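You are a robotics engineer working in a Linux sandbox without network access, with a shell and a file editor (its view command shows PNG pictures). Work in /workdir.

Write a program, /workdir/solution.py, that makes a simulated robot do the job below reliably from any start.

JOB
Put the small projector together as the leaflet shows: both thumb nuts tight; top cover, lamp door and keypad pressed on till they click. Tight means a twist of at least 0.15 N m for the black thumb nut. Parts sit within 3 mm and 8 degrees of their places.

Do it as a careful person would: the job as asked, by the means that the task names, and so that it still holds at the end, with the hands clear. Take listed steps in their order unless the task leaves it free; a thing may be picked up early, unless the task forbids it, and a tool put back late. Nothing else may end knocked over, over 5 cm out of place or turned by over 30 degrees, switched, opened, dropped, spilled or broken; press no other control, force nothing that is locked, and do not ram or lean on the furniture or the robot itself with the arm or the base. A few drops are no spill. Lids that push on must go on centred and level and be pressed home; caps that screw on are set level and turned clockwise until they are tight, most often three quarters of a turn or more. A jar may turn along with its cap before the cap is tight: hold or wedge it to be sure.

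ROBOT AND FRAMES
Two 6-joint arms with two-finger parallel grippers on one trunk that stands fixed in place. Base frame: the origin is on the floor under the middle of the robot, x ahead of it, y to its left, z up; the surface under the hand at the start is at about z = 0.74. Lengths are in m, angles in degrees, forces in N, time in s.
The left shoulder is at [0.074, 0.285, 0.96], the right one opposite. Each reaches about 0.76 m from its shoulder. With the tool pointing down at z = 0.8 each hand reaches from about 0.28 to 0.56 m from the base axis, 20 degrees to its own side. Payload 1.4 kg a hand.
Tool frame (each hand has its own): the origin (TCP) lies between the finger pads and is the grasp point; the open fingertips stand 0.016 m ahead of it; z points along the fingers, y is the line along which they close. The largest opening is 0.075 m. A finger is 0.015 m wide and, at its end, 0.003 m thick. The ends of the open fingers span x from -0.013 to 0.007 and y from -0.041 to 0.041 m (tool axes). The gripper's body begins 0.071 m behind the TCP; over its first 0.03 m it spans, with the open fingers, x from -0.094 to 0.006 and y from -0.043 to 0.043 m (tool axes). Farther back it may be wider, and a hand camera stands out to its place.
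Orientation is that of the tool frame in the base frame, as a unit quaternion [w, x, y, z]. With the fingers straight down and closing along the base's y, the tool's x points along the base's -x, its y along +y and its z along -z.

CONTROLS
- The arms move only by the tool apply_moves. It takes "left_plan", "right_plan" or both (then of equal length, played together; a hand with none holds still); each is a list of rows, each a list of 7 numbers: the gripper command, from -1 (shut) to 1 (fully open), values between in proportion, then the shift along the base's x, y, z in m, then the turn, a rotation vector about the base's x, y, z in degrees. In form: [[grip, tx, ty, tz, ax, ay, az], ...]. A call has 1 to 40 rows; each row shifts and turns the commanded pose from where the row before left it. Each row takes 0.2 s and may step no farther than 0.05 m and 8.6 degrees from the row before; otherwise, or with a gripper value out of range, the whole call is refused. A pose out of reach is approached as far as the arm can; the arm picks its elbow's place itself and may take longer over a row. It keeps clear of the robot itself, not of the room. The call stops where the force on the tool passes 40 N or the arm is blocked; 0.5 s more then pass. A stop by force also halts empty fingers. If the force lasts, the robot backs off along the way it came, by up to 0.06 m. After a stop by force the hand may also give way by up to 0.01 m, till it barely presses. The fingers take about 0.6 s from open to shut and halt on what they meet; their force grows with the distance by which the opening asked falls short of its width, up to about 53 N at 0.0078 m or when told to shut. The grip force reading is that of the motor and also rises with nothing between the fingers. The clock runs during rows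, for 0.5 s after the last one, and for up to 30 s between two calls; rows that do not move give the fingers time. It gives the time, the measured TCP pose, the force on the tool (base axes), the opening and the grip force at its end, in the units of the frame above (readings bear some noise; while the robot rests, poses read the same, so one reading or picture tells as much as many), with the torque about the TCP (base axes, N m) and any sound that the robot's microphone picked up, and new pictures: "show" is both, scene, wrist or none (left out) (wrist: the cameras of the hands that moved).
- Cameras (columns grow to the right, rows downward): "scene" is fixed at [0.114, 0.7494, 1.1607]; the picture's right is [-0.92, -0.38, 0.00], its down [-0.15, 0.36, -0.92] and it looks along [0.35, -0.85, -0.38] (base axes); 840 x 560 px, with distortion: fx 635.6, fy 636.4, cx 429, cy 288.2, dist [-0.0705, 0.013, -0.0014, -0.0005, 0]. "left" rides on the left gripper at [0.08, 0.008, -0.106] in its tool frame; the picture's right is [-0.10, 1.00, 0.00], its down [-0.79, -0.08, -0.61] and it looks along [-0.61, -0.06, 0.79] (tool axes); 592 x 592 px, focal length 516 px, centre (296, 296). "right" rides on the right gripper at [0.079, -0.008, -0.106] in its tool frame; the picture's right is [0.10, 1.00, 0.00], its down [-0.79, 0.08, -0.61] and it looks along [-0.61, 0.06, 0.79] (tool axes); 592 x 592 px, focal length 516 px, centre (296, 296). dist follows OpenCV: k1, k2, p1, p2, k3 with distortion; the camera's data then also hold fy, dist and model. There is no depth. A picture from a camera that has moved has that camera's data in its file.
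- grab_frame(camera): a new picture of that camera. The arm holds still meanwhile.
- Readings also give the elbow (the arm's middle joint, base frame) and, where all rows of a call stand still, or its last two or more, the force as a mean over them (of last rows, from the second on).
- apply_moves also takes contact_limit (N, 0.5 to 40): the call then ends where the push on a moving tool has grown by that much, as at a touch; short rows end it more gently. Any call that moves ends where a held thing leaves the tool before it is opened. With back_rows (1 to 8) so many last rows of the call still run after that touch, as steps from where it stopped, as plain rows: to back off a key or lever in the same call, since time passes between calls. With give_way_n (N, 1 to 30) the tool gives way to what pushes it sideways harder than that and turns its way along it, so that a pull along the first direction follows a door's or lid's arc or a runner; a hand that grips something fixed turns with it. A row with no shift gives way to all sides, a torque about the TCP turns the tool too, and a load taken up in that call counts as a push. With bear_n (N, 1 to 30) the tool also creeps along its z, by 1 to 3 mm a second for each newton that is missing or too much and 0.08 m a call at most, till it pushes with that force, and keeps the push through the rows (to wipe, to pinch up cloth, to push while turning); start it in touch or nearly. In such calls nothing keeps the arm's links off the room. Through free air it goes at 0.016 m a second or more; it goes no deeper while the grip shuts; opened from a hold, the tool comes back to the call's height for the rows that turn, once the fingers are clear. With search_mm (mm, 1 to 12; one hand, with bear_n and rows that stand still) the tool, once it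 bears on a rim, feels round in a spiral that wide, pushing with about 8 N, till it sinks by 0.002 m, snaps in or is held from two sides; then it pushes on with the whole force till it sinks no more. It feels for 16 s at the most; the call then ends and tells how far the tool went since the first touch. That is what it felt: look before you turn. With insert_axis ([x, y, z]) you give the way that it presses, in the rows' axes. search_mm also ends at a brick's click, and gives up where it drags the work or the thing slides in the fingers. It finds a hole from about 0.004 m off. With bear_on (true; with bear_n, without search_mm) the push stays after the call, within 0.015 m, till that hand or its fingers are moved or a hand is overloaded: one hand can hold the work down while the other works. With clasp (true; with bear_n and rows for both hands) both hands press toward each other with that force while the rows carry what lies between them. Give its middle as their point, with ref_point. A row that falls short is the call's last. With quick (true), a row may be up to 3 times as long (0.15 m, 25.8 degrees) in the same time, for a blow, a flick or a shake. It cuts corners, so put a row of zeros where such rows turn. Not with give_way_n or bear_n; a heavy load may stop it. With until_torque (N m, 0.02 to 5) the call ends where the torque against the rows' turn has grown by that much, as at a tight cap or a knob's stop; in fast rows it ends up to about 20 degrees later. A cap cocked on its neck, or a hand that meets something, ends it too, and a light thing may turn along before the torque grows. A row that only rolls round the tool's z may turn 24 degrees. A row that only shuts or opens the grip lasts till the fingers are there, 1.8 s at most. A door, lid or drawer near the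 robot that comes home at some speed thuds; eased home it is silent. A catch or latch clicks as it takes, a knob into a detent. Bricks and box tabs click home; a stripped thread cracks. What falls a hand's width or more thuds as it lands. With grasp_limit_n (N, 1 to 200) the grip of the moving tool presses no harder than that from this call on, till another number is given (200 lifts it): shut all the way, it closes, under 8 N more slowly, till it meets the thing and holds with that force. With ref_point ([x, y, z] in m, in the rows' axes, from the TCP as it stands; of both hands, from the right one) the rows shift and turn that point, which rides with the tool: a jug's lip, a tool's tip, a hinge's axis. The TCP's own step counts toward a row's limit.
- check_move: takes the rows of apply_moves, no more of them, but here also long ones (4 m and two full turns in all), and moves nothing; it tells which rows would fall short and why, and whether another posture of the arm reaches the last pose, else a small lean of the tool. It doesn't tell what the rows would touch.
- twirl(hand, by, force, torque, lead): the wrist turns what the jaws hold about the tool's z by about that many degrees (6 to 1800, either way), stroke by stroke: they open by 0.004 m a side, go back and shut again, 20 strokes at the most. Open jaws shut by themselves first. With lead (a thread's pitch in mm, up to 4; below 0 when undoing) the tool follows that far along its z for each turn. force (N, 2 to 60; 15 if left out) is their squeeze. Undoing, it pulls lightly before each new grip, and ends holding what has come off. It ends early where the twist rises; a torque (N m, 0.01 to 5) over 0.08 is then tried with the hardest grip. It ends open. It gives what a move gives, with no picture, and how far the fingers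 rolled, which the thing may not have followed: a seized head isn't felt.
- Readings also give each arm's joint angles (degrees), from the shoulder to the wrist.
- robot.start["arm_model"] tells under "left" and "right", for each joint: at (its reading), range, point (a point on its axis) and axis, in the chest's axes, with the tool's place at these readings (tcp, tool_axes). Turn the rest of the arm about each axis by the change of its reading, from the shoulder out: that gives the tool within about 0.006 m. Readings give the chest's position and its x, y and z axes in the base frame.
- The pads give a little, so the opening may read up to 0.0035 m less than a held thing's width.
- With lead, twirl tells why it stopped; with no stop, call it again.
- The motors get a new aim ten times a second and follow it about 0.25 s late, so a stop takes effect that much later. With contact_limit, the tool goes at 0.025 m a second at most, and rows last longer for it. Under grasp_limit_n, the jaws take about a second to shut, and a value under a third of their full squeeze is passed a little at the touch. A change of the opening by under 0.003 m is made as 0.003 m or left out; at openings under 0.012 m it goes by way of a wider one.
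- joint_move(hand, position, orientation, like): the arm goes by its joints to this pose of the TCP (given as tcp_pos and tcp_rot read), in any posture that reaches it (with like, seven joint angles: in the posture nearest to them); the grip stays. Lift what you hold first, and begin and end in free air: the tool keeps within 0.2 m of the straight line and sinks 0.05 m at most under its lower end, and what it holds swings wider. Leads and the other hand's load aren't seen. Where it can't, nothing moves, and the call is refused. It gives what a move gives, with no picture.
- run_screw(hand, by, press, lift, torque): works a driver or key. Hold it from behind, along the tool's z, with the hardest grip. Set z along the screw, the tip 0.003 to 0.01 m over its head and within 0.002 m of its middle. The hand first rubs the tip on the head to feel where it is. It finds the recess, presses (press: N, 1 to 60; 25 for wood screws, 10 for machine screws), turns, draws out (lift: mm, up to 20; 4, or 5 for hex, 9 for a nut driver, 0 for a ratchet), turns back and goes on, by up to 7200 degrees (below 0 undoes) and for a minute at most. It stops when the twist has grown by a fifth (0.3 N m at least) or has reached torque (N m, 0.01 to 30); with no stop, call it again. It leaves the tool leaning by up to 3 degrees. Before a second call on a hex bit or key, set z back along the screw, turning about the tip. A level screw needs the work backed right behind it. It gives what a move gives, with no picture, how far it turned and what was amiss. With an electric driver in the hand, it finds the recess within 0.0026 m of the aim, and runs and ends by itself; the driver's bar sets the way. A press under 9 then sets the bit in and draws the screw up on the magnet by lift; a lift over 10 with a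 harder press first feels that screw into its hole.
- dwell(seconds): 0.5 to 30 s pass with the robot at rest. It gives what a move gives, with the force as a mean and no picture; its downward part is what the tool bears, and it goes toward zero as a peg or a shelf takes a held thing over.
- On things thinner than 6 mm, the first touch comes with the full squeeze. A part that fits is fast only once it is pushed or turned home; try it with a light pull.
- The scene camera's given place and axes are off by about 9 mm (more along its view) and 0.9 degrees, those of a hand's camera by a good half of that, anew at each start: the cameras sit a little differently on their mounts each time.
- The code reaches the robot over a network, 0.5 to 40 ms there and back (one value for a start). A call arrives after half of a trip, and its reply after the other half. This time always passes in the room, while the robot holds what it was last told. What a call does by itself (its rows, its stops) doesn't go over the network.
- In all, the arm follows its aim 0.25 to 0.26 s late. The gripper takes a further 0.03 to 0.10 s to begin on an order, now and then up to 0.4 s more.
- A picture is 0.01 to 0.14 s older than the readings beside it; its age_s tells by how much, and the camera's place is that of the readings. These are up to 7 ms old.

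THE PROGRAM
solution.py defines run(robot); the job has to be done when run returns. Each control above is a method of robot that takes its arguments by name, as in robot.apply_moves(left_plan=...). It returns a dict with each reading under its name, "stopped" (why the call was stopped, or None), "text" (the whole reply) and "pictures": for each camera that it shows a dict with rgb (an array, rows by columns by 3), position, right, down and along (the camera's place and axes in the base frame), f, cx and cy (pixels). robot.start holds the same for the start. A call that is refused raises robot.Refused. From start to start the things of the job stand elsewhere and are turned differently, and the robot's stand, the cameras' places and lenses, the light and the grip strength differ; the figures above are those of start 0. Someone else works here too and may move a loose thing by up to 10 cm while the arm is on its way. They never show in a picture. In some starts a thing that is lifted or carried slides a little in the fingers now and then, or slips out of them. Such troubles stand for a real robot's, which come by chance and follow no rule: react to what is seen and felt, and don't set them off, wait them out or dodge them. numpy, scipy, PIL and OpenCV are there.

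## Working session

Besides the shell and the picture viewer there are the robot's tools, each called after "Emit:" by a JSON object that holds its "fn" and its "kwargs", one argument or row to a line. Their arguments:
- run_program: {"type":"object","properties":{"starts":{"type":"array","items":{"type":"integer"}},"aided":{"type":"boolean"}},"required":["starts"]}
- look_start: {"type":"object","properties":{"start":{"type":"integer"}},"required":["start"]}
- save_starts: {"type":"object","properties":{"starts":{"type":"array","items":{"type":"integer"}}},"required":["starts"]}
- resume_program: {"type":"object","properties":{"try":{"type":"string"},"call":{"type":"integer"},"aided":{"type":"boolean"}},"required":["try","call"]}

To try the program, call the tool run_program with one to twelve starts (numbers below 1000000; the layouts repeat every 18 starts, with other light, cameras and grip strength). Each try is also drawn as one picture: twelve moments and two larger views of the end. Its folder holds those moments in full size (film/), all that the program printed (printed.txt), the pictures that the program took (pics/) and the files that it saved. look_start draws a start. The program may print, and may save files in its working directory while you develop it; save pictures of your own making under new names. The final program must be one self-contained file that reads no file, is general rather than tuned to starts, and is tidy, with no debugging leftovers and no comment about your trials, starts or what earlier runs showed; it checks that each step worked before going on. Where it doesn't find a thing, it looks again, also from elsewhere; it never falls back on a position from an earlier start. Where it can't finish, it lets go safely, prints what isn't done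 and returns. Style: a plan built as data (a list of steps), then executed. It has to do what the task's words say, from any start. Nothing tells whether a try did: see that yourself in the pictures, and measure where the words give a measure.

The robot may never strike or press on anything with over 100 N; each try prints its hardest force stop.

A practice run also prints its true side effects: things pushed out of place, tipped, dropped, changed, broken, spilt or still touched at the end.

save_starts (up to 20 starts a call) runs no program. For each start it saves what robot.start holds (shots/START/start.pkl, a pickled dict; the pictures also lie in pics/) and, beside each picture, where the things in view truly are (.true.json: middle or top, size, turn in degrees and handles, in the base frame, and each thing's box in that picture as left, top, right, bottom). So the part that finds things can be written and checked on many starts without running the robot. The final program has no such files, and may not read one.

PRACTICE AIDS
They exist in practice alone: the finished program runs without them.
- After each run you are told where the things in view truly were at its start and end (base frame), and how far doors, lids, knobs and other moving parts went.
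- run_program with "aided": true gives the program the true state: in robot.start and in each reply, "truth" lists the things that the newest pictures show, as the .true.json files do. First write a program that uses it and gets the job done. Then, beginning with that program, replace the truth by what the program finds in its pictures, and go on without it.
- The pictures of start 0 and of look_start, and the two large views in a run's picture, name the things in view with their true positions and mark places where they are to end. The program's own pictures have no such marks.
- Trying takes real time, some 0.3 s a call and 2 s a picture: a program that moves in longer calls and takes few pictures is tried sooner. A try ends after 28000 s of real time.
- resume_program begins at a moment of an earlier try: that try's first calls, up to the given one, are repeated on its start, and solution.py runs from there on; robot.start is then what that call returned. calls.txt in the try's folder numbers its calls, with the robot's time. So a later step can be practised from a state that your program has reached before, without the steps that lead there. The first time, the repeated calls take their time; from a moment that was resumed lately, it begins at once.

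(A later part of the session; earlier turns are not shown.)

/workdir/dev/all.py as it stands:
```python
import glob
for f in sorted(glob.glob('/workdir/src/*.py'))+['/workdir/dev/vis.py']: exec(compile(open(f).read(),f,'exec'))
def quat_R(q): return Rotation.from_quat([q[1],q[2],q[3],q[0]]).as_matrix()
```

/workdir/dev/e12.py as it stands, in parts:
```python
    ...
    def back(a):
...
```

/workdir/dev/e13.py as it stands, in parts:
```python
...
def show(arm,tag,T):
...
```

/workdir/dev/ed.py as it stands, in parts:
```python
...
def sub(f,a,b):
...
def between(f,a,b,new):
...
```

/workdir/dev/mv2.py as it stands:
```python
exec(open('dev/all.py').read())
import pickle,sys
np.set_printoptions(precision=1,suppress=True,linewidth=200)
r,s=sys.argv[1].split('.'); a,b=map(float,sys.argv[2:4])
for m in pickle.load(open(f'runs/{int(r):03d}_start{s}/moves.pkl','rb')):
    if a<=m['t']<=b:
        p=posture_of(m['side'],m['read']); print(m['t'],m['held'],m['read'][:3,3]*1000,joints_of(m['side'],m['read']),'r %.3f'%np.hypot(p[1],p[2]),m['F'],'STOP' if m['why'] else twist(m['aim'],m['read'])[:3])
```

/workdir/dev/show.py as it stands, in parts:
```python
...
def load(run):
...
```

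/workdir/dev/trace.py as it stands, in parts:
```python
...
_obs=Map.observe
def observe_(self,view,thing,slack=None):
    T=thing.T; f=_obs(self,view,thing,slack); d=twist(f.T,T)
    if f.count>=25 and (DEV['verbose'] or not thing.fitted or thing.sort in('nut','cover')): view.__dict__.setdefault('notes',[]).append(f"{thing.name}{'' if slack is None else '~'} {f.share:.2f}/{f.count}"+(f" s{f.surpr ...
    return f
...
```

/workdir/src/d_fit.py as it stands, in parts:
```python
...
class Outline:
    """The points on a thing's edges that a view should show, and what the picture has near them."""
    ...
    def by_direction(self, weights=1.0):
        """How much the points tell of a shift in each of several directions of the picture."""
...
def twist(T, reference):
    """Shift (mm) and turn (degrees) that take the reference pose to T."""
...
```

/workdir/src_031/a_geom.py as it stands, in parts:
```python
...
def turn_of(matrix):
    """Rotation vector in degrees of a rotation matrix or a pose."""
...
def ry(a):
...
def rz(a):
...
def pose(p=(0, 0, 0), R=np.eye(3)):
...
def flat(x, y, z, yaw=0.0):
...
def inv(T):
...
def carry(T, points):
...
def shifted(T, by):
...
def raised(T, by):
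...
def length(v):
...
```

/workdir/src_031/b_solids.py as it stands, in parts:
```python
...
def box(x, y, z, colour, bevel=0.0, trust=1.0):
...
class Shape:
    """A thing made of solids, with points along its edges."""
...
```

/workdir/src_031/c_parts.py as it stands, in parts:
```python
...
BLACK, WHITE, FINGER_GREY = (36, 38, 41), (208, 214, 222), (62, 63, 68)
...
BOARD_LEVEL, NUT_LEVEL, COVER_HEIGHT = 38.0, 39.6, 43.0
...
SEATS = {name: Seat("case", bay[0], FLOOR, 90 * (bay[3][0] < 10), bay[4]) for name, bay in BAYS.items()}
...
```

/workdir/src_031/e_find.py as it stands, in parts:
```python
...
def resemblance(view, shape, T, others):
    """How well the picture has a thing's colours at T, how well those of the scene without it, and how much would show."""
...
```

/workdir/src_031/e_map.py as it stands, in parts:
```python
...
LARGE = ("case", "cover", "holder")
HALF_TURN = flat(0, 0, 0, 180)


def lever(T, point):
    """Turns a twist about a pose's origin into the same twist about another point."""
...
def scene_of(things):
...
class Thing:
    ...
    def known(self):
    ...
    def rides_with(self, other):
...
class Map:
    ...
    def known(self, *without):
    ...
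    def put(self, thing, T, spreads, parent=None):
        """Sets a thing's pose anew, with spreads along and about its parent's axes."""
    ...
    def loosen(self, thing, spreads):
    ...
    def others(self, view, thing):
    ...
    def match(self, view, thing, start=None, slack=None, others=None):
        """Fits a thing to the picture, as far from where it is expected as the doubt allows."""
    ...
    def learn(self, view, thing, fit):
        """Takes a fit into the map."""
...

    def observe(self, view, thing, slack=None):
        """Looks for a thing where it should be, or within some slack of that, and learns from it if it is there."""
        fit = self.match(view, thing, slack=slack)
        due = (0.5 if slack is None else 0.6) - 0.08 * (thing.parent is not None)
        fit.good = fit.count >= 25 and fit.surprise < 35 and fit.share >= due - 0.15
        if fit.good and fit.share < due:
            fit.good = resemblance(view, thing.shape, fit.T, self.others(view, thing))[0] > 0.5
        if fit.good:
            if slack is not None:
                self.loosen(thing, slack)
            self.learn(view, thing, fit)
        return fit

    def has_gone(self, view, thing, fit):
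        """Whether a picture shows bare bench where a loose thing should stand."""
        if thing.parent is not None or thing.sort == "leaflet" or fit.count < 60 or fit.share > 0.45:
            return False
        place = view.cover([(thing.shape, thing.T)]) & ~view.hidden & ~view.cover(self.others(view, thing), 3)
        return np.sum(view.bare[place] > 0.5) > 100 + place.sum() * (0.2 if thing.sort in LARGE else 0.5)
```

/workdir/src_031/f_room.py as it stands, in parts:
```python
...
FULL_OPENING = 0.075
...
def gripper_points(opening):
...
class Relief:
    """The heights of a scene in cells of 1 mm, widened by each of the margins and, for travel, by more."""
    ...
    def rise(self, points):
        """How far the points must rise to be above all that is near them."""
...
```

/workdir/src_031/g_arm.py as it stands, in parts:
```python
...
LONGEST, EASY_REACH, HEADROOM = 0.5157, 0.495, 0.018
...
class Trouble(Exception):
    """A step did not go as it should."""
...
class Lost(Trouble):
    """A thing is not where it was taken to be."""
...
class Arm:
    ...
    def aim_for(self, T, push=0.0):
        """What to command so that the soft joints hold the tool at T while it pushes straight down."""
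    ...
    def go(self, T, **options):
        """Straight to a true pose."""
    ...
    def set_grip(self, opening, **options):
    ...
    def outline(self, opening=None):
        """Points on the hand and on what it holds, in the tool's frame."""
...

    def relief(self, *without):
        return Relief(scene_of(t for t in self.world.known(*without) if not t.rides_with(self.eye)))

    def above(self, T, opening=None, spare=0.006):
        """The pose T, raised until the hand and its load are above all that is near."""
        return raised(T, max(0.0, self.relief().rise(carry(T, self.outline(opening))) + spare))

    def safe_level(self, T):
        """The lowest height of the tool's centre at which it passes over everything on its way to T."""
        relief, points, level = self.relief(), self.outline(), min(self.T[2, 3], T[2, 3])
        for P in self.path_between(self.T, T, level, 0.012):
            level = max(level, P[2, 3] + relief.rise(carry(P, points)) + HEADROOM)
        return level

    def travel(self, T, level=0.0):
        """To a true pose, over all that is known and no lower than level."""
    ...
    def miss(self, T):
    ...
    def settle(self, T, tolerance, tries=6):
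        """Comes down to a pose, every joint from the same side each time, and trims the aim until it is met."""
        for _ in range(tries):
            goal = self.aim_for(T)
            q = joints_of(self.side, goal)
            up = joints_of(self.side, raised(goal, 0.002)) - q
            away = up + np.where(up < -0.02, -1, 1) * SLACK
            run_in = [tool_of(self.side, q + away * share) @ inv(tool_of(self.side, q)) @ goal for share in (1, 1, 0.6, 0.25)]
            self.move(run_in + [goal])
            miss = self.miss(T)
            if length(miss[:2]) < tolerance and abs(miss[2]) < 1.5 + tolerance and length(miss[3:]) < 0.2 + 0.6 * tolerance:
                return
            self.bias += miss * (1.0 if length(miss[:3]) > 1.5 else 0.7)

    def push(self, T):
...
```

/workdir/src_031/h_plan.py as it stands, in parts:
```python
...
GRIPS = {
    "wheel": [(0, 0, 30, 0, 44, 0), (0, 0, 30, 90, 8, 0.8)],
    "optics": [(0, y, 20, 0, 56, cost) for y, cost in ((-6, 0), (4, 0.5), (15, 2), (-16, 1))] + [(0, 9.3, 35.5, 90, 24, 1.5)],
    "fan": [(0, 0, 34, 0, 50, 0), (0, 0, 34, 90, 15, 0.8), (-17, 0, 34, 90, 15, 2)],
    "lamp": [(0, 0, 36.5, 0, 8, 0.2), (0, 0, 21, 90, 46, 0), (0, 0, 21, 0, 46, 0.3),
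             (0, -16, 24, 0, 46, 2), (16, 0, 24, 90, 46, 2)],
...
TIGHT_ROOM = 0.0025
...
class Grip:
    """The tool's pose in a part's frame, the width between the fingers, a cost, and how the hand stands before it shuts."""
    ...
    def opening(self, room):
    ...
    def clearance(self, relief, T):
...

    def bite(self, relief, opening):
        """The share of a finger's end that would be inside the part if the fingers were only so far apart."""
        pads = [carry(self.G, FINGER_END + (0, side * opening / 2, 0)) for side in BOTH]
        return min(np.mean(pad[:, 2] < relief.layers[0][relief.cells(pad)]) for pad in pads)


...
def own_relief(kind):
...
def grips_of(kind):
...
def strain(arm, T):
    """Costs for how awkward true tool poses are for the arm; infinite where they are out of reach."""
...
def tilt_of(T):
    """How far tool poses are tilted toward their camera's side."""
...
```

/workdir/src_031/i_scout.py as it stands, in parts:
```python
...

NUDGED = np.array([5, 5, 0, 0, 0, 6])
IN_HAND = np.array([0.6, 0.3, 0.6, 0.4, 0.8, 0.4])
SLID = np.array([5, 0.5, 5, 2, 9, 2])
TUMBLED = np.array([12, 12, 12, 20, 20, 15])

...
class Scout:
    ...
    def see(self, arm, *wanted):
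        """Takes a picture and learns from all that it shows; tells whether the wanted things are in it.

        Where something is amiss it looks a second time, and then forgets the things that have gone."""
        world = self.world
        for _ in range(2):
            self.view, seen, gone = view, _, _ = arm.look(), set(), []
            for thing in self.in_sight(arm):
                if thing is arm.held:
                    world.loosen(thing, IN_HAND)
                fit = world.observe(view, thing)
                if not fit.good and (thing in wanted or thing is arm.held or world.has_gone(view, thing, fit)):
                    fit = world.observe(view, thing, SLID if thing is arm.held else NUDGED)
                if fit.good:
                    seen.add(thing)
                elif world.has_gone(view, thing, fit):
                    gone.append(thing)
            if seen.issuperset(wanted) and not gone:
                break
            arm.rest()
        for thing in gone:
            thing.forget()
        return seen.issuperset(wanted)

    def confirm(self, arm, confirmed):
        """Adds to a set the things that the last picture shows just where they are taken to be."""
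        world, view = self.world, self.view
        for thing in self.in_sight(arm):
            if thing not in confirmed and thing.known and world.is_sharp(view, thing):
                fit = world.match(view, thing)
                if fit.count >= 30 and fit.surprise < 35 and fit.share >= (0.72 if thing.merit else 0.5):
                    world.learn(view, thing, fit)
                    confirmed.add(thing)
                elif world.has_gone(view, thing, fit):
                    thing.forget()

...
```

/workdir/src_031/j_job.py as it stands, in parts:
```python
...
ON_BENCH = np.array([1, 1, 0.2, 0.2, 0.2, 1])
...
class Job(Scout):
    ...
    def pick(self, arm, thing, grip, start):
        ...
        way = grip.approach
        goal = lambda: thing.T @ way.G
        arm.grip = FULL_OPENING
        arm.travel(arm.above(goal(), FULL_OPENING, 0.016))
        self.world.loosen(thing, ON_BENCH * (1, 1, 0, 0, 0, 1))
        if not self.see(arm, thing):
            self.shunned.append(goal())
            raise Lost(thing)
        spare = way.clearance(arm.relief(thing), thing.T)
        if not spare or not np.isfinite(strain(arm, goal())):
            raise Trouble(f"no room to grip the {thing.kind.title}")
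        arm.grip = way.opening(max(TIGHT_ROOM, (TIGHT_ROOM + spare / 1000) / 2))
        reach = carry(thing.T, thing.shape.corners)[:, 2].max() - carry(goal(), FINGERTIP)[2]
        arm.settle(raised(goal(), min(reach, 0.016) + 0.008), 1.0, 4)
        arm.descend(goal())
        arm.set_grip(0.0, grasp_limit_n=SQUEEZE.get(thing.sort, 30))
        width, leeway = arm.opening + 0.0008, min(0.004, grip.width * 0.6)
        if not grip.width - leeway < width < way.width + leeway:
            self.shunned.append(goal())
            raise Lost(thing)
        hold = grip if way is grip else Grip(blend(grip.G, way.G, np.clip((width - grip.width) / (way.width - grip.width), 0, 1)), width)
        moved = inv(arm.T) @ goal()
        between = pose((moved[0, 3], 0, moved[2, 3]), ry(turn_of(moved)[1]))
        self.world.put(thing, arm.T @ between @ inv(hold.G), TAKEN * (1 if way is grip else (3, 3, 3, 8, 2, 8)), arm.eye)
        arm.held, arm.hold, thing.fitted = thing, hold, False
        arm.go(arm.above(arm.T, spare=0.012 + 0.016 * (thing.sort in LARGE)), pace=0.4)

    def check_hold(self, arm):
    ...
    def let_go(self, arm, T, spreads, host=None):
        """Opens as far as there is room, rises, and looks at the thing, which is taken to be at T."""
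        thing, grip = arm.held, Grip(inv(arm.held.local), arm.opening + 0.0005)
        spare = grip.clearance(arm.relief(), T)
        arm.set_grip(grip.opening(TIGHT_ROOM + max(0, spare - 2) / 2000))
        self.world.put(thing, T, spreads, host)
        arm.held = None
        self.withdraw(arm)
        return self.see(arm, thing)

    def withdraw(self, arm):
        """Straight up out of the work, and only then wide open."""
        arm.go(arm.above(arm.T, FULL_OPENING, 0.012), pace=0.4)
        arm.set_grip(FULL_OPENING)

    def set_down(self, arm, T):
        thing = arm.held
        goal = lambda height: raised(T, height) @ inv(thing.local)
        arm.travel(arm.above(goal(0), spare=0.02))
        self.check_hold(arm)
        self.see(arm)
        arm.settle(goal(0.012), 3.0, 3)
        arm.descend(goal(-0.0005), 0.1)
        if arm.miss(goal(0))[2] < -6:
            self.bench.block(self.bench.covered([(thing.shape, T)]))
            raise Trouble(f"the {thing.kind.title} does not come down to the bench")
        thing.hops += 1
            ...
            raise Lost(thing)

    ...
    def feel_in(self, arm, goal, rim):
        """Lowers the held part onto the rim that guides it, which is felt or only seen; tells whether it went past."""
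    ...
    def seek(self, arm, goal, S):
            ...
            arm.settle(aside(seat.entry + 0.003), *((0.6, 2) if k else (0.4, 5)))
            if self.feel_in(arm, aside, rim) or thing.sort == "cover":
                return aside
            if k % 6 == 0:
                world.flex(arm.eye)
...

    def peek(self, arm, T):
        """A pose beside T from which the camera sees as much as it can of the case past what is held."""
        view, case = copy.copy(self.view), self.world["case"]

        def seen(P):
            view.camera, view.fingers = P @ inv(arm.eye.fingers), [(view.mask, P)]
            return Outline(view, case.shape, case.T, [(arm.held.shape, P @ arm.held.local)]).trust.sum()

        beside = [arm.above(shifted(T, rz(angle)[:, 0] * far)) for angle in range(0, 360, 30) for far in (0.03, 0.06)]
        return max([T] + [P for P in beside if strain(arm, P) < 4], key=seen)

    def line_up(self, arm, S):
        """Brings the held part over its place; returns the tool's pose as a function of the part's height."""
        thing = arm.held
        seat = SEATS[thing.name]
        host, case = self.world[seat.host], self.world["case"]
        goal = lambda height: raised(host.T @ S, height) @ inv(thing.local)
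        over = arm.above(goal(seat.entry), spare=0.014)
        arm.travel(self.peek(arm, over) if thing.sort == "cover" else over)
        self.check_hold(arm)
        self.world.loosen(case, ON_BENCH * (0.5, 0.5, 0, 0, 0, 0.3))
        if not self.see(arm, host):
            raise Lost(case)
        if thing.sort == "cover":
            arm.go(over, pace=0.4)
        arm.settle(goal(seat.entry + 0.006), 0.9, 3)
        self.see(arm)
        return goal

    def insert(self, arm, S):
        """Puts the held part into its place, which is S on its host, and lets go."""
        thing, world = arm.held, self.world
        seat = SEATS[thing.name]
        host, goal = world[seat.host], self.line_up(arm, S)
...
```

```bash
cd /workdir && python dev/mv2.py 34.38 1417 1440; python - <<'E'
exec(open('/workdir/dev/show.py').read().split("if __name__")[0])
np.set_printoptions(precision=1,suppress=True,linewidth=200)
for run,idx in(('34.36',(130,131,132)),('34.38',(157,158,161,163,164,165)),('34.35',None),('34.40',None),('34.46',None)):
    L=load(run)
    idx=idx or [i for i,l in enumerate(L) if l['held']=='cover'][-3:]
    for i in idx:
        l=L[i]; C=l['things']['cover']; K=l['things'].get('case',np.eye(4))
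        c=carry(inv(K)@C,np.array([[s*.105,t*.075,0] for s in(1,-1) for t in (1,-1)]))*1000
        print(run,i,l['t'],'centre',c.mean(0),'corner z',c[:,2],'in hand',(inv(l['tool'])@C)[:3,3]*1000,turn_of(inv(l['tool'])@C@inv(inv(L[idx[0]]['tool'])@L[idx[0]]['things']['cover'])))
E
```

```text
1417.0 None [ 345.9 -128.1  993. ] [29.5 15.3 83.3 74.3 94.9 31.3] r 0.424 [0.1, -0.5, -1.2] [1.2 2.4 4. ]
1417.7 None [ 345.9 -128.1  993. ] [29.5 15.3 83.3 74.3 94.9 31.3] r 0.424 [-0.4, 0.1, -0.4] [1.2 2.4 4. ]
1423.7 None [ 307.4 -540.3  967.6] [-43.   26.8  74.2  79.5  92.3  -0.3] r 0.446 [-1.9, 0.3, -0.9] [-2.4  2.  -2.6]
1424.4 None [ 307.5 -540.3  967.6] [-43.   26.9  74.2  79.5  92.3  -0.3] r 0.446 [-0.7, 1.4, -1.6] [-2.5  2.  -2.6]
1430.4 cover [438.8  -8.7 860.8] [ 38.8  54.2  51.5  66.8  78.  -47.5] r 0.489 [-9.2, 6.3, -3.4] [ 3.5 -3.4  5.7]
1431.2 cover [438.5  -9.2 860.6] [ 38.9  54.4  51.1  67.1  77.9 -47.6] r 0.489 [-2.8, 1.8, -1.9] [ 3.8 -2.9  5.9]
1433.2 cover [389.3 -29.4 855.9] [ 45.   49.2  61.8  62.2  80.1 -40.4] r 0.472 [4.5, -2.9, 0.6] [  0.7 -14.1  11.6]
1434.7 cover [386.8 -26.  839.2] [ 44.9  48.9  66.1  58.3  80.1 -40.5] r 0.463 [0.2, 2.5, 2.3] [  3.5 -17.   -6.2]
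1436.2 cover [389.3 -24.6 832.8] [ 44.5  47.9  69.4  54.8  79.8 -42.1] r 0.457 [3.3, 1.7, 7.3] [  6.5 -32.  -11.2]
1437.7 cover [389.4 -25.  830.7] [ 44.5  48.   69.7  54.2  79.6 -42.1] r 0.456 [-3.3, 8.3, 8.7] [  9.5 -46.6 -14.1]
1439.7 cover [395.8 -52.8 820.4] [ 45.8  50.3  68.2  49.   78.6 -40.5] r 0.459 [-6.9, 8.2, 7.5] [  2.8 -35.7 -10.6]
34.36 130 1115.0 centre [273.5 -28.3  18. ] corner z [20.9 16.1 19.8 15. ] in hand [-22.2  61.4  55.3] [0. 0. 0.]
34.36 131 1120.2 centre [ 36.5 -56.8  72.6] corner z [77.1 77.1 68.1 68.1] in hand [-20.2  61.2  57.1] [ 0.   2.4 -0. ]
34.36 132 1127.0 centre [20.4 -4.2 42.8] corner z [43.3 43.2 42.4 42.3] in hand [-21.1  61.4  54.9] [ 0.3 -0.6 -0.2]
34.38 157 1366.3 centre [395.2 -32.8  14.4] corner z [13.7 16.8 12.  15.1] in hand [-24.   61.7  53. ] [0. 0. 0.]
34.38 158 1377.1 centre [ 6.6 67.5 73.8] corner z [79.  75.4 72.2 68.6] in hand [-24.1  61.7  53. ] [ 0. -0.  0.]
34.38 161 1405.6 centre [ 2.6 68.2 78.7] corner z [90.7 88.1 69.4 66.8] in hand [-21.2  61.6  55.6] [0.1 3.9 0.1]
34.38 163 1424.4 centre [686.2 172.  163.2] corner z [192.7 190.  136.3 133.6] in hand [-21.1  61.6  55.6] [0.1 4.  0.1]
34.38 164 1431.2 centre [ 32.7 -45.4  68. ] corner z [73.4 70.8 65.1 62.5] in hand [-20.6  61.8  56. ] [-0.1  3.8 -0.5]
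34.38 165 1437.7 centre [19.  -0.2 39.5] corner z [44.  42.7 36.2 34.9] in hand [-20.4  61.5  54.7] [0.2 2.8 0.6]
34.35 143 1204.7 centre [ 191.1 -355.4   14.7] corner z [16.5 11.  18.3 12.9] in hand [-14.6  61.8  58.2] [0. 0. 0.]
34.35 144 1212.8 centre [ 18.9 -61.1  70.8] corner z [71.9 72.2 69.4 69.7] in hand [-14.5  61.8  58.1] [-0.   0.1  0. ]
34.35 145 1219.5 centre [ 0.4  1.8 35. ] corner z [35.6 35.6 34.5 34.5] in hand [-14.5  61.8  58.1] [-0.   0.1  0. ]
34.40 149 1261.3 centre [ 490.9 -211.8   11. ] corner z [14.7 15.9  6.1  7.2] in hand [-17.2  61.9  56. ] [0. 0. 0.]
34.40 150 1267.0 centre [ 48.  -48.5  85.5] corner z [85.5 88.3 82.8 85.5] in hand [-17.2  61.9  56. ] [0. 0. 0.]
34.40 151 1272.2 centre [ 0.7  0.1 36.6] corner z [36.2 37.7 35.5 36.9] in hand [-17.3  61.9  56. ] [-0.  0.  0.]
34.46 128 1125.7 centre [ 195.4 -212.2   13.9] corner z [18.6 11.4 16.5  9.3] in hand [-21.1  61.8  52.9] [0. 0. 0.]
34.46 129 1132.0 centre [ 28.7 -59.2  78.8] corner z [78.2 78.8 78.8 79.3] in hand [-20.9  61.8  52.7] [-0.  0. -0.]
34.46 130 1137.4 centre [-1.   0.3 37.3] corner z [36.9 37.5 37.1 37.8] in hand [-21.   61.9  52.8] [-0.1  0.1  0. ]
```

```bash
cd /workdir && cat > /tmp/e3.py <<'E'
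exec(open('dev/ed.py').read())
sub('h_plan.py','''    def bite(self, relief, opening):''','''    def roomiest(self, relief, T):
        """The opening that leaves the fingers most room between the part and whatever stands behind them."""
        openings = np.array([self.opening(room) for room in (0.0018, TIGHT_ROOM, 0.0035, 0.0045, 0.0065)])
        spare = np.array([relief.clearance(carry(T @ self.G, gripper_points(opening))) for opening in openings])
        return float(openings[spare == spare.max()].mean() if spare.any() else openings[1])

    def bite(self, relief, opening):''')
sub('j_job.py','''        spare = way.clearance(arm.relief(thing), thing.T)
        if not spare or not np.isfinite(strain(arm, goal())):
            raise Trouble(f"no room to grip the {thing.kind.title}")
        arm.grip = way.opening(max(TIGHT_ROOM, (TIGHT_ROOM + spare / 1000) / 2))
''','''        if not way.clearance(arm.relief(thing), thing.T) or not np.isfinite(strain(arm, goal())):
            raise Trouble(f"no room to grip the {thing.kind.title}")
        arm.grip = way.roomiest(arm.relief(), thing.T)
''')
between('j_job.py','''        thing, grip = arm.held, Grip(inv(arm.held.local), arm.opening + 0.0005)''','''    def set_down(self, arm, T):''','''        thing, grip = arm.held, Grip(inv(arm.held.local), arm.opening + 0.0005)
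        arm.set_grip(grip.roomiest(Relief(arm.surroundings() + [(thing.shape, T)]), T))
        self.world.put(thing, T, spreads, host)
        arm.held = None
        self.withdraw(arm)
        return self.see(arm, thing)

    def withdraw(self, arm):
        """Straight up out of the work, and only then wide open; what hangs on the backs of the fingers is set back."""
        low, narrow = arm.T, arm.opening
        for _ in range(3):
            arm.go(arm.above(low, FULL_OPENING, 0.012), pace=0.4)
            arm.set_grip(FULL_OPENING)
            if arm.opening > FULL_OPENING - 0.005:
                return
            arm.go(low, pace=0.2)
            narrow = max(0.0, min(narrow, arm.opening) - 0.0032)
            arm.set_grip(narrow)
        raise Trouble("the fingers do not come free")

''')
sub('g_arm.py','''    def relief(self, *without):
        return Relief(scene_of(t for t in self.world.known(*without) if not t.rides_with(self.eye)))
''','''    def surroundings(self, *without):
        return scene_of(t for t in self.world.known(*without) if not t.rides_with(self.eye))

    def relief(self, *without):
        return Relief(self.surroundings(*without))

    @property
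    def droop(self):
        """How far the end of a large load may sink if it turns in the fingers."""
        return 0.016 * (self.held is not None and self.held.sort in LARGE)
''')
sub('g_arm.py','''        return raised(T, max(0.0, self.relief().rise(carry(T, self.outline(opening))) + spare))''','''        return raised(T, max(0.0, self.relief().rise(carry(T, self.outline(opening))) + spare + self.droop))''')
sub('g_arm.py','''relief.rise(carry(P, points)) + HEADROOM)''','''relief.rise(carry(P, points)) + HEADROOM + self.droop)''')
sub('j_job.py','''arm.above(arm.T, spare=0.012 + 0.016 * (thing.sort in LARGE))''','''arm.above(arm.T, spare=0.012)''')
sub('g_arm.py','''        for _ in range(tries):
            goal = self.aim_for(T)''','''        first = self.bias
        for _ in range(tries):
            goal = self.aim_for(T)''')
sub('g_arm.py','''            self.bias += miss * (1.0 if length(miss[:3]) > 1.5 else 0.7)
''','''            self.bias = self.bias + miss * (1.0 if length(miss[:3]) > 1.5 else 0.7)
            if length((self.bias - first)[:3]) > 18:
                self.bias = first
                raise Trouble(f"something is in the way of the {self.hand} hand")
''')
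between('j_job.py','''    def peek(self, arm, T):''','''    def insert(self, arm, S):''','''    def peek(self, arm, T):
        """A pose beside T from which the camera sees edges of the case that run both ways, past the held cover."""
        view, case, cover = copy.copy(self.view), self.world["case"], arm.held
        block, parts = Shape([box(105, 75, (0, COVER_HEIGHT), WHITE)]), scene_of(t for t in self.world.known() if t.parent is case)

        def seen(P):
            view.camera, view.fingers = P @ inv(arm.eye.fingers), [(view.mask, P)]
            return Outline(view, case.shape, case.T, parts + [(block, P @ cover.local)]).by_direction().min()

        beside = [arm.above(shifted(T, rz(angle)[:, 0] * far)) for angle in range(0, 360, 30) for far in (0.04, 0.07)]
        return max([T] + [P for P in beside if strain(arm, P) < 4], key=seen)

    def line_up(self, arm, S):
        """Brings the held part over its place; returns the tool's pose as a function of the part's height."""
        thing = arm.held
        seat = SEATS[thing.name]
        host, case = self.world[seat.host], self.world["case"]
        goal = lambda height: raised(host.T @ S, height) @ inv(thing.local)
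        over = lambda: arm.above(goal(seat.entry), spare=0.014)
        arm.travel(self.peek(arm, over()) if thing.sort == "cover" else over())
        self.check_hold(arm)
        self.world.loosen(case, ON_BENCH * (0.5, 0.5, 0, 0, 0, 0.3))
        if not self.see(arm, host):
            raise Lost(case)
        if thing.sort == "cover":
            arm.travel(over())
            arm.settle(over(), 1.5, 3)
            self.see(arm)
        arm.settle(goal(seat.entry + 0.006), 0.9, 3)
        self.see(arm)
        return goal

''')
sub('j_job.py','''            if self.feel_in(arm, aside, rim) or thing.sort == "cover":
                return aside
''','''            if self.feel_in(arm, aside, rim):
                return aside
            if thing.sort == "cover":
                world.loosen(host, NUDGED)
                return aside
''')
between('e_map.py','''    def observe(self, view, thing, slack=None):''','''    def has_gone(self''','''    def locate(self, view, thing, slack=None, start=None):
        """Fits a thing where it should be, or within some slack of that, and notes whether the fit is good."""
        fit = self.match(view, thing, start, slack)
        due = (0.5 if slack is None else 0.6) - 0.08 * (thing.parent is not None)
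        fit.good = fit.count >= 25 and fit.surprise < 35 and fit.share >= due - 0.15 and fit.worst > 0.38 * (thing.sort in LARGE)
        if fit.good and fit.share < due:
            fit.good = resemblance(view, thing.shape, fit.T, self.others(view, thing))[0] > 0.5
        return fit

    def observe(self, view, thing, wanted):
        """Learns from a thing if it is there, or has only been nudged, or has turned in the fingers; returns the fit."""
        fit, wider = self.locate(view, thing), []
        if thing.parent is view.eye and not (fit.good and fit.worst > 0.45):
            slack, pivot = SLID, view.eye.T @ flat(0, 0, 0.008)
            starts = [None] + [pivot @ pose((0, 0, 0), ry(angle)) @ inv(pivot) @ thing.T for angle in (-12, -8, -4, 4, 8, 12)]
            wider = [self.locate(view, thing, slack, start) for start in starts]
        elif not fit.good and (wanted or self.has_gone(view, thing, fit)):
            slack = NUDGED
            wider = [self.locate(view, thing, slack)]
        best = max(wider, key=lambda other: other.good * other.share, default=fit)
        if best.good and best.share > (fit.share + 0.1) * fit.good:
            self.loosen(thing, slack)
            fit = best
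        if fit.good:
            self.learn(view, thing, fit)
        return fit

''')
sub('e_map.py','''HALF_TURN = flat(0, 0, 0, 180)
''','''HALF_TURN = flat(0, 0, 0, 180)
NUDGED = np.array([5, 5, 0, 0, 0, 6])
SLID = np.array([5, 0.5, 5, 2, 9, 2])
''')
sub('i_scout.py','''NUDGED = np.array([5, 5, 0, 0, 0, 6])
''','')
sub('i_scout.py','''SLID = np.array([5, 0.5, 5, 2, 9, 2])
''','')
sub('i_scout.py','''                fit = world.observe(view, thing)
                if not fit.good and (thing in wanted or thing is arm.held or world.has_gone(view, thing, fit)):
                    fit = world.observe(view, thing, SLID if thing is arm.held else NUDGED)
''','''                fit = world.observe(view, thing, thing in wanted)
''')
sub('i_scout.py','''fit.share >= (0.72 if thing.merit else 0.5):''','''fit.share >= (0.72 if thing.merit else 0.5) and fit.worst > 0.3:''')
sub('dev/trace.py','''def observe_(self,view,thing,slack=None):
    T=thing.T; f=_obs(self,view,thing,slack); d=twist(f.T,T)''','''def observe_(self,view,thing,wanted):
    T=thing.T; P=self.P[thing.slot,thing.slot].copy(); f=_obs(self,view,thing,wanted); d=twist(f.T,T); slack=1 if np.trace(f.doubt)>25 else None''')
sub('dev/trace.py','''{f.share:.2f}/{f.count}"''','''{f.share:.2f}/{f.worst:.2f}/{f.count}"''')
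E
python /tmp/e3.py; grep -n "observe(" src/*.py; python - <<'E'
exec(open('/workdir/dev/all.py').read())
for k in GRIPS:
    own=own_relief(k); out={}
    for g in grips_of(k):
        out.setdefault((round(g.width*1000),g.cost),[]).append(f"{tilt_of(g.G):.0f}:{g.clearance(own,np.eye(4))}/{(g.roomiest(own,np.eye(4))-g.width)*500:.1f}")
    if k in('mains','video','lamp','optics','door','cover','nut','ballast'):
        for a,b in out.items(): print(k,a,' '.join(b[:12]))
E
```

```text
src/e_map.py:304:    def observe(self, view, thing, wanted):
src/i_scout.py:54:                fit = world.observe(view, thing, thing in wanted)
optics (56, 0) -20:2/6.5 -10:2/6.5 -0:2/6.5 10:2/6.5 18:2/6.5 25:2/6.5 32:2/6.5 38:2/6.5 44:2/6.5 50:2/6.5 56:2/6.5 -20:2/6.5
optics (56, 0.5) -20:2/6.5 -10:2/6.5 -0:2/6.5 10:2/6.5 18:2/6.5 25:2/6.5 32:2/6.5 38:2/6.5 44:2/6.5 50:2/6.5 56:2/6.5 -20:2/6.5
optics (56, 2) -20:2/6.5 -10:2/6.5 -0:2/6.5 10:2/6.5 18:2/6.5 25:2/6.5 32:2/6.5 38:2/6.5 44:2/6.5 50:2/6.5 56:2/6.5 -20:2/6.5
optics (56, 1) -20:2/6.5 -10:2/6.5 -0:2/6.5 10:2/6.5 18:2/6.5 25:2/6.5 32:2/6.5 38:2/6.5 44:2/6.5 50:2/6.5 56:2/6.5 -20:2/6.5
optics (24, 1.5) -20:2/6.5 -10:2/6.5 -0:2/5.5 10:2/5.5 18:2/5.5 25:2/5.5 32:2/4.8 38:2/4.8 44:2/4.8 50:2/4.2 56:2/4.2 62:2/4.2
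lamp (8, 0.2) -20:2/6.5 -10:2/6.5 -0:2/6.5 10:2/5.5 18:2/5.5 25:2/5.5 32:2/4.8 38:2/4.8 44:2/4.8 50:2/3.8 56:2/3.8 62:2/3.8
lamp (46, 0) -20:2/6.5 -10:2/6.5 -0:2/6.5 10:2/6.5 18:2/6.5 25:2/6.5 32:2/6.5 38:2/6.5 44:2/6.5 50:2/6.5 56:2/6.5
lamp (46, 0.3) -20:2/6.5 -10:2/6.5 -0:2/6.5 10:2/6.5 18:2/6.5 25:2/6.5 32:2/6.5 38:2/6.5 44:2/6.5 50:2/6.5 56:2/6.5
lamp (46, 2) -20:2/6.5 -10:2/6.5 -0:2/6.5 10:2/6.5 18:2/6.5 25:2/6.5 32:2/6.5 38:2/6.5 44:2/6.5 50:2/6.5 56:2/6.5 62:1/3.8
ballast (56, 0) -20:2/6.5 -10:2/6.5 -0:3/6.5 10:4/6.5 18:4/6.5 25:3/6.5 32:2/6.5 38:2/6.5 44:2/6.5 50:2/6.5 56:2/6.5
ballast (12, 0.5) -20:2/6.5 -10:2/6.5 -0:2/6.5 10:2/6.5 18:2/6.5 25:2/6.5 32:2/6.5 38:2/6.5 44:2/6.5 50:2/6.5 56:2/6.5
mains (26, 0) -20:2/6.5 -10:2/6.5 -0:2/6.5 10:2/6.5 18:2/6.5 25:2/6.5 32:2/6.5 38:2/6.5 44:2/6.5 50:2/6.5 56:2/4.8
mains (27, 1) 18:1/2.2 38:1/2.2
mains (27, 2.5) -20:2/3.5 -10:2/2.5 10:1/1.8 18:2/3.5 25:2/3.5 32:2/3.5 38:2/3.5 44:2/3.0 50:2/3.5 56:2/3.0
mains (22, 3) 56:2/2.5
video (23, 0) -20:2/6.5 -10:2/6.5 -0:2/6.5 10:2/6.5 18:2/6.5 25:2/6.5 32:2/6.5 38:2/6.5 44:2/6.5 50:2/6.5
video (24, 0.5) -20:2/6.5 -10:2/4.8 -0:2/4.8 10:2/6.5 18:2/6.5 25:2/6.5 32:2/4.8 38:2/4.8 44:2/4.8 50:2/4.8
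nut (22, 0) -20:2/6.5 -10:2/6.5 -0:2/6.5 10:3/6.5 18:3/6.5 25:3/6.5 32:2/6.5 38:2/6.5 44:2/6.5 50:2/6.5 56:2/6.5
door (7, 0) -20:3/6.5 -10:3/6.5 -0:3/6.5 10:3/6.5 18:3/6.5 25:3/6.5 32:3/5.5 38:3/5.5 44:3/5.5 50:3/5.5 56:3/5.5
door (30, 0.5) -20:2/6.5 -10:2/6.5 -0:2/6.5 10:3/6.5 18:3/6.5 25:2/6.5 32:2/5.5 38:2/5.5 44:2/5.5 50:2/5.5 56:2/5.5
cover (27, 0) -20:2/3.8 -10:2/6.5 -0:2/6.5 10:2/6.5 18:2/6.5 25:2/6.5 32:2/6.5 38:2/6.5 44:2/6.5 50:2/6.5 56:2/5.5 62:2/3.8
cover (17, 0.5) -20:2/6.5 -10:2/6.5 -0:2/6.5 10:2/6.5 18:2/6.5 25:2/6.5 32:2/6.5 38:2/6.5 44:2/6.5 -20:2/6.5 -10:2/6.5 -0:2/6.5
cover (33, 1) -20:2/5.5 -10:2/6.5 -0:2/6.5 10:2/6.5 18:2/6.5 25:2/6.5 32:2/6.5 38:2/6.5 44:2/6.5 50:2/6.5 56:2/6.5 62:2/5.5
cover (53, 1) 10:2/4.8 18:2/5.5 25:2/4.8 32:2/4.8 38:2/4.8 44:1/3.8 50:1/3.8 10:2/4.8 18:2/5.5 25:2/4.8 32:2/4.8 38:2/4.8
```

```bash
cd /workdir && ls && wc -l src/*.py
```

```text
case_fit.pkl
case_fit2.pkl
crop.py
d0
d1
dev
err.pkl
kin0.py
layouts.txt
mk.sh
mkr.sh
mont.py
pics
runs
shots
shots0.pkl
shots1.pkl
shots6.pkl
shots8.pkl
solution.py
src
src_031
start0
t.py
v
   148 src/a_geom.py
   105 src/b_solids.py
   186 src/c_parts.py
   262 src/d_fit.py
   190 src/e_find.py
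   327 src/e_map.py
   161 src/f_room.py
   275 src/g_arm.py
   453 src/h_plan.py
   248 src/i_scout.py
   420 src/j_job.py
    65 src/k_run.py
  2840 total
```

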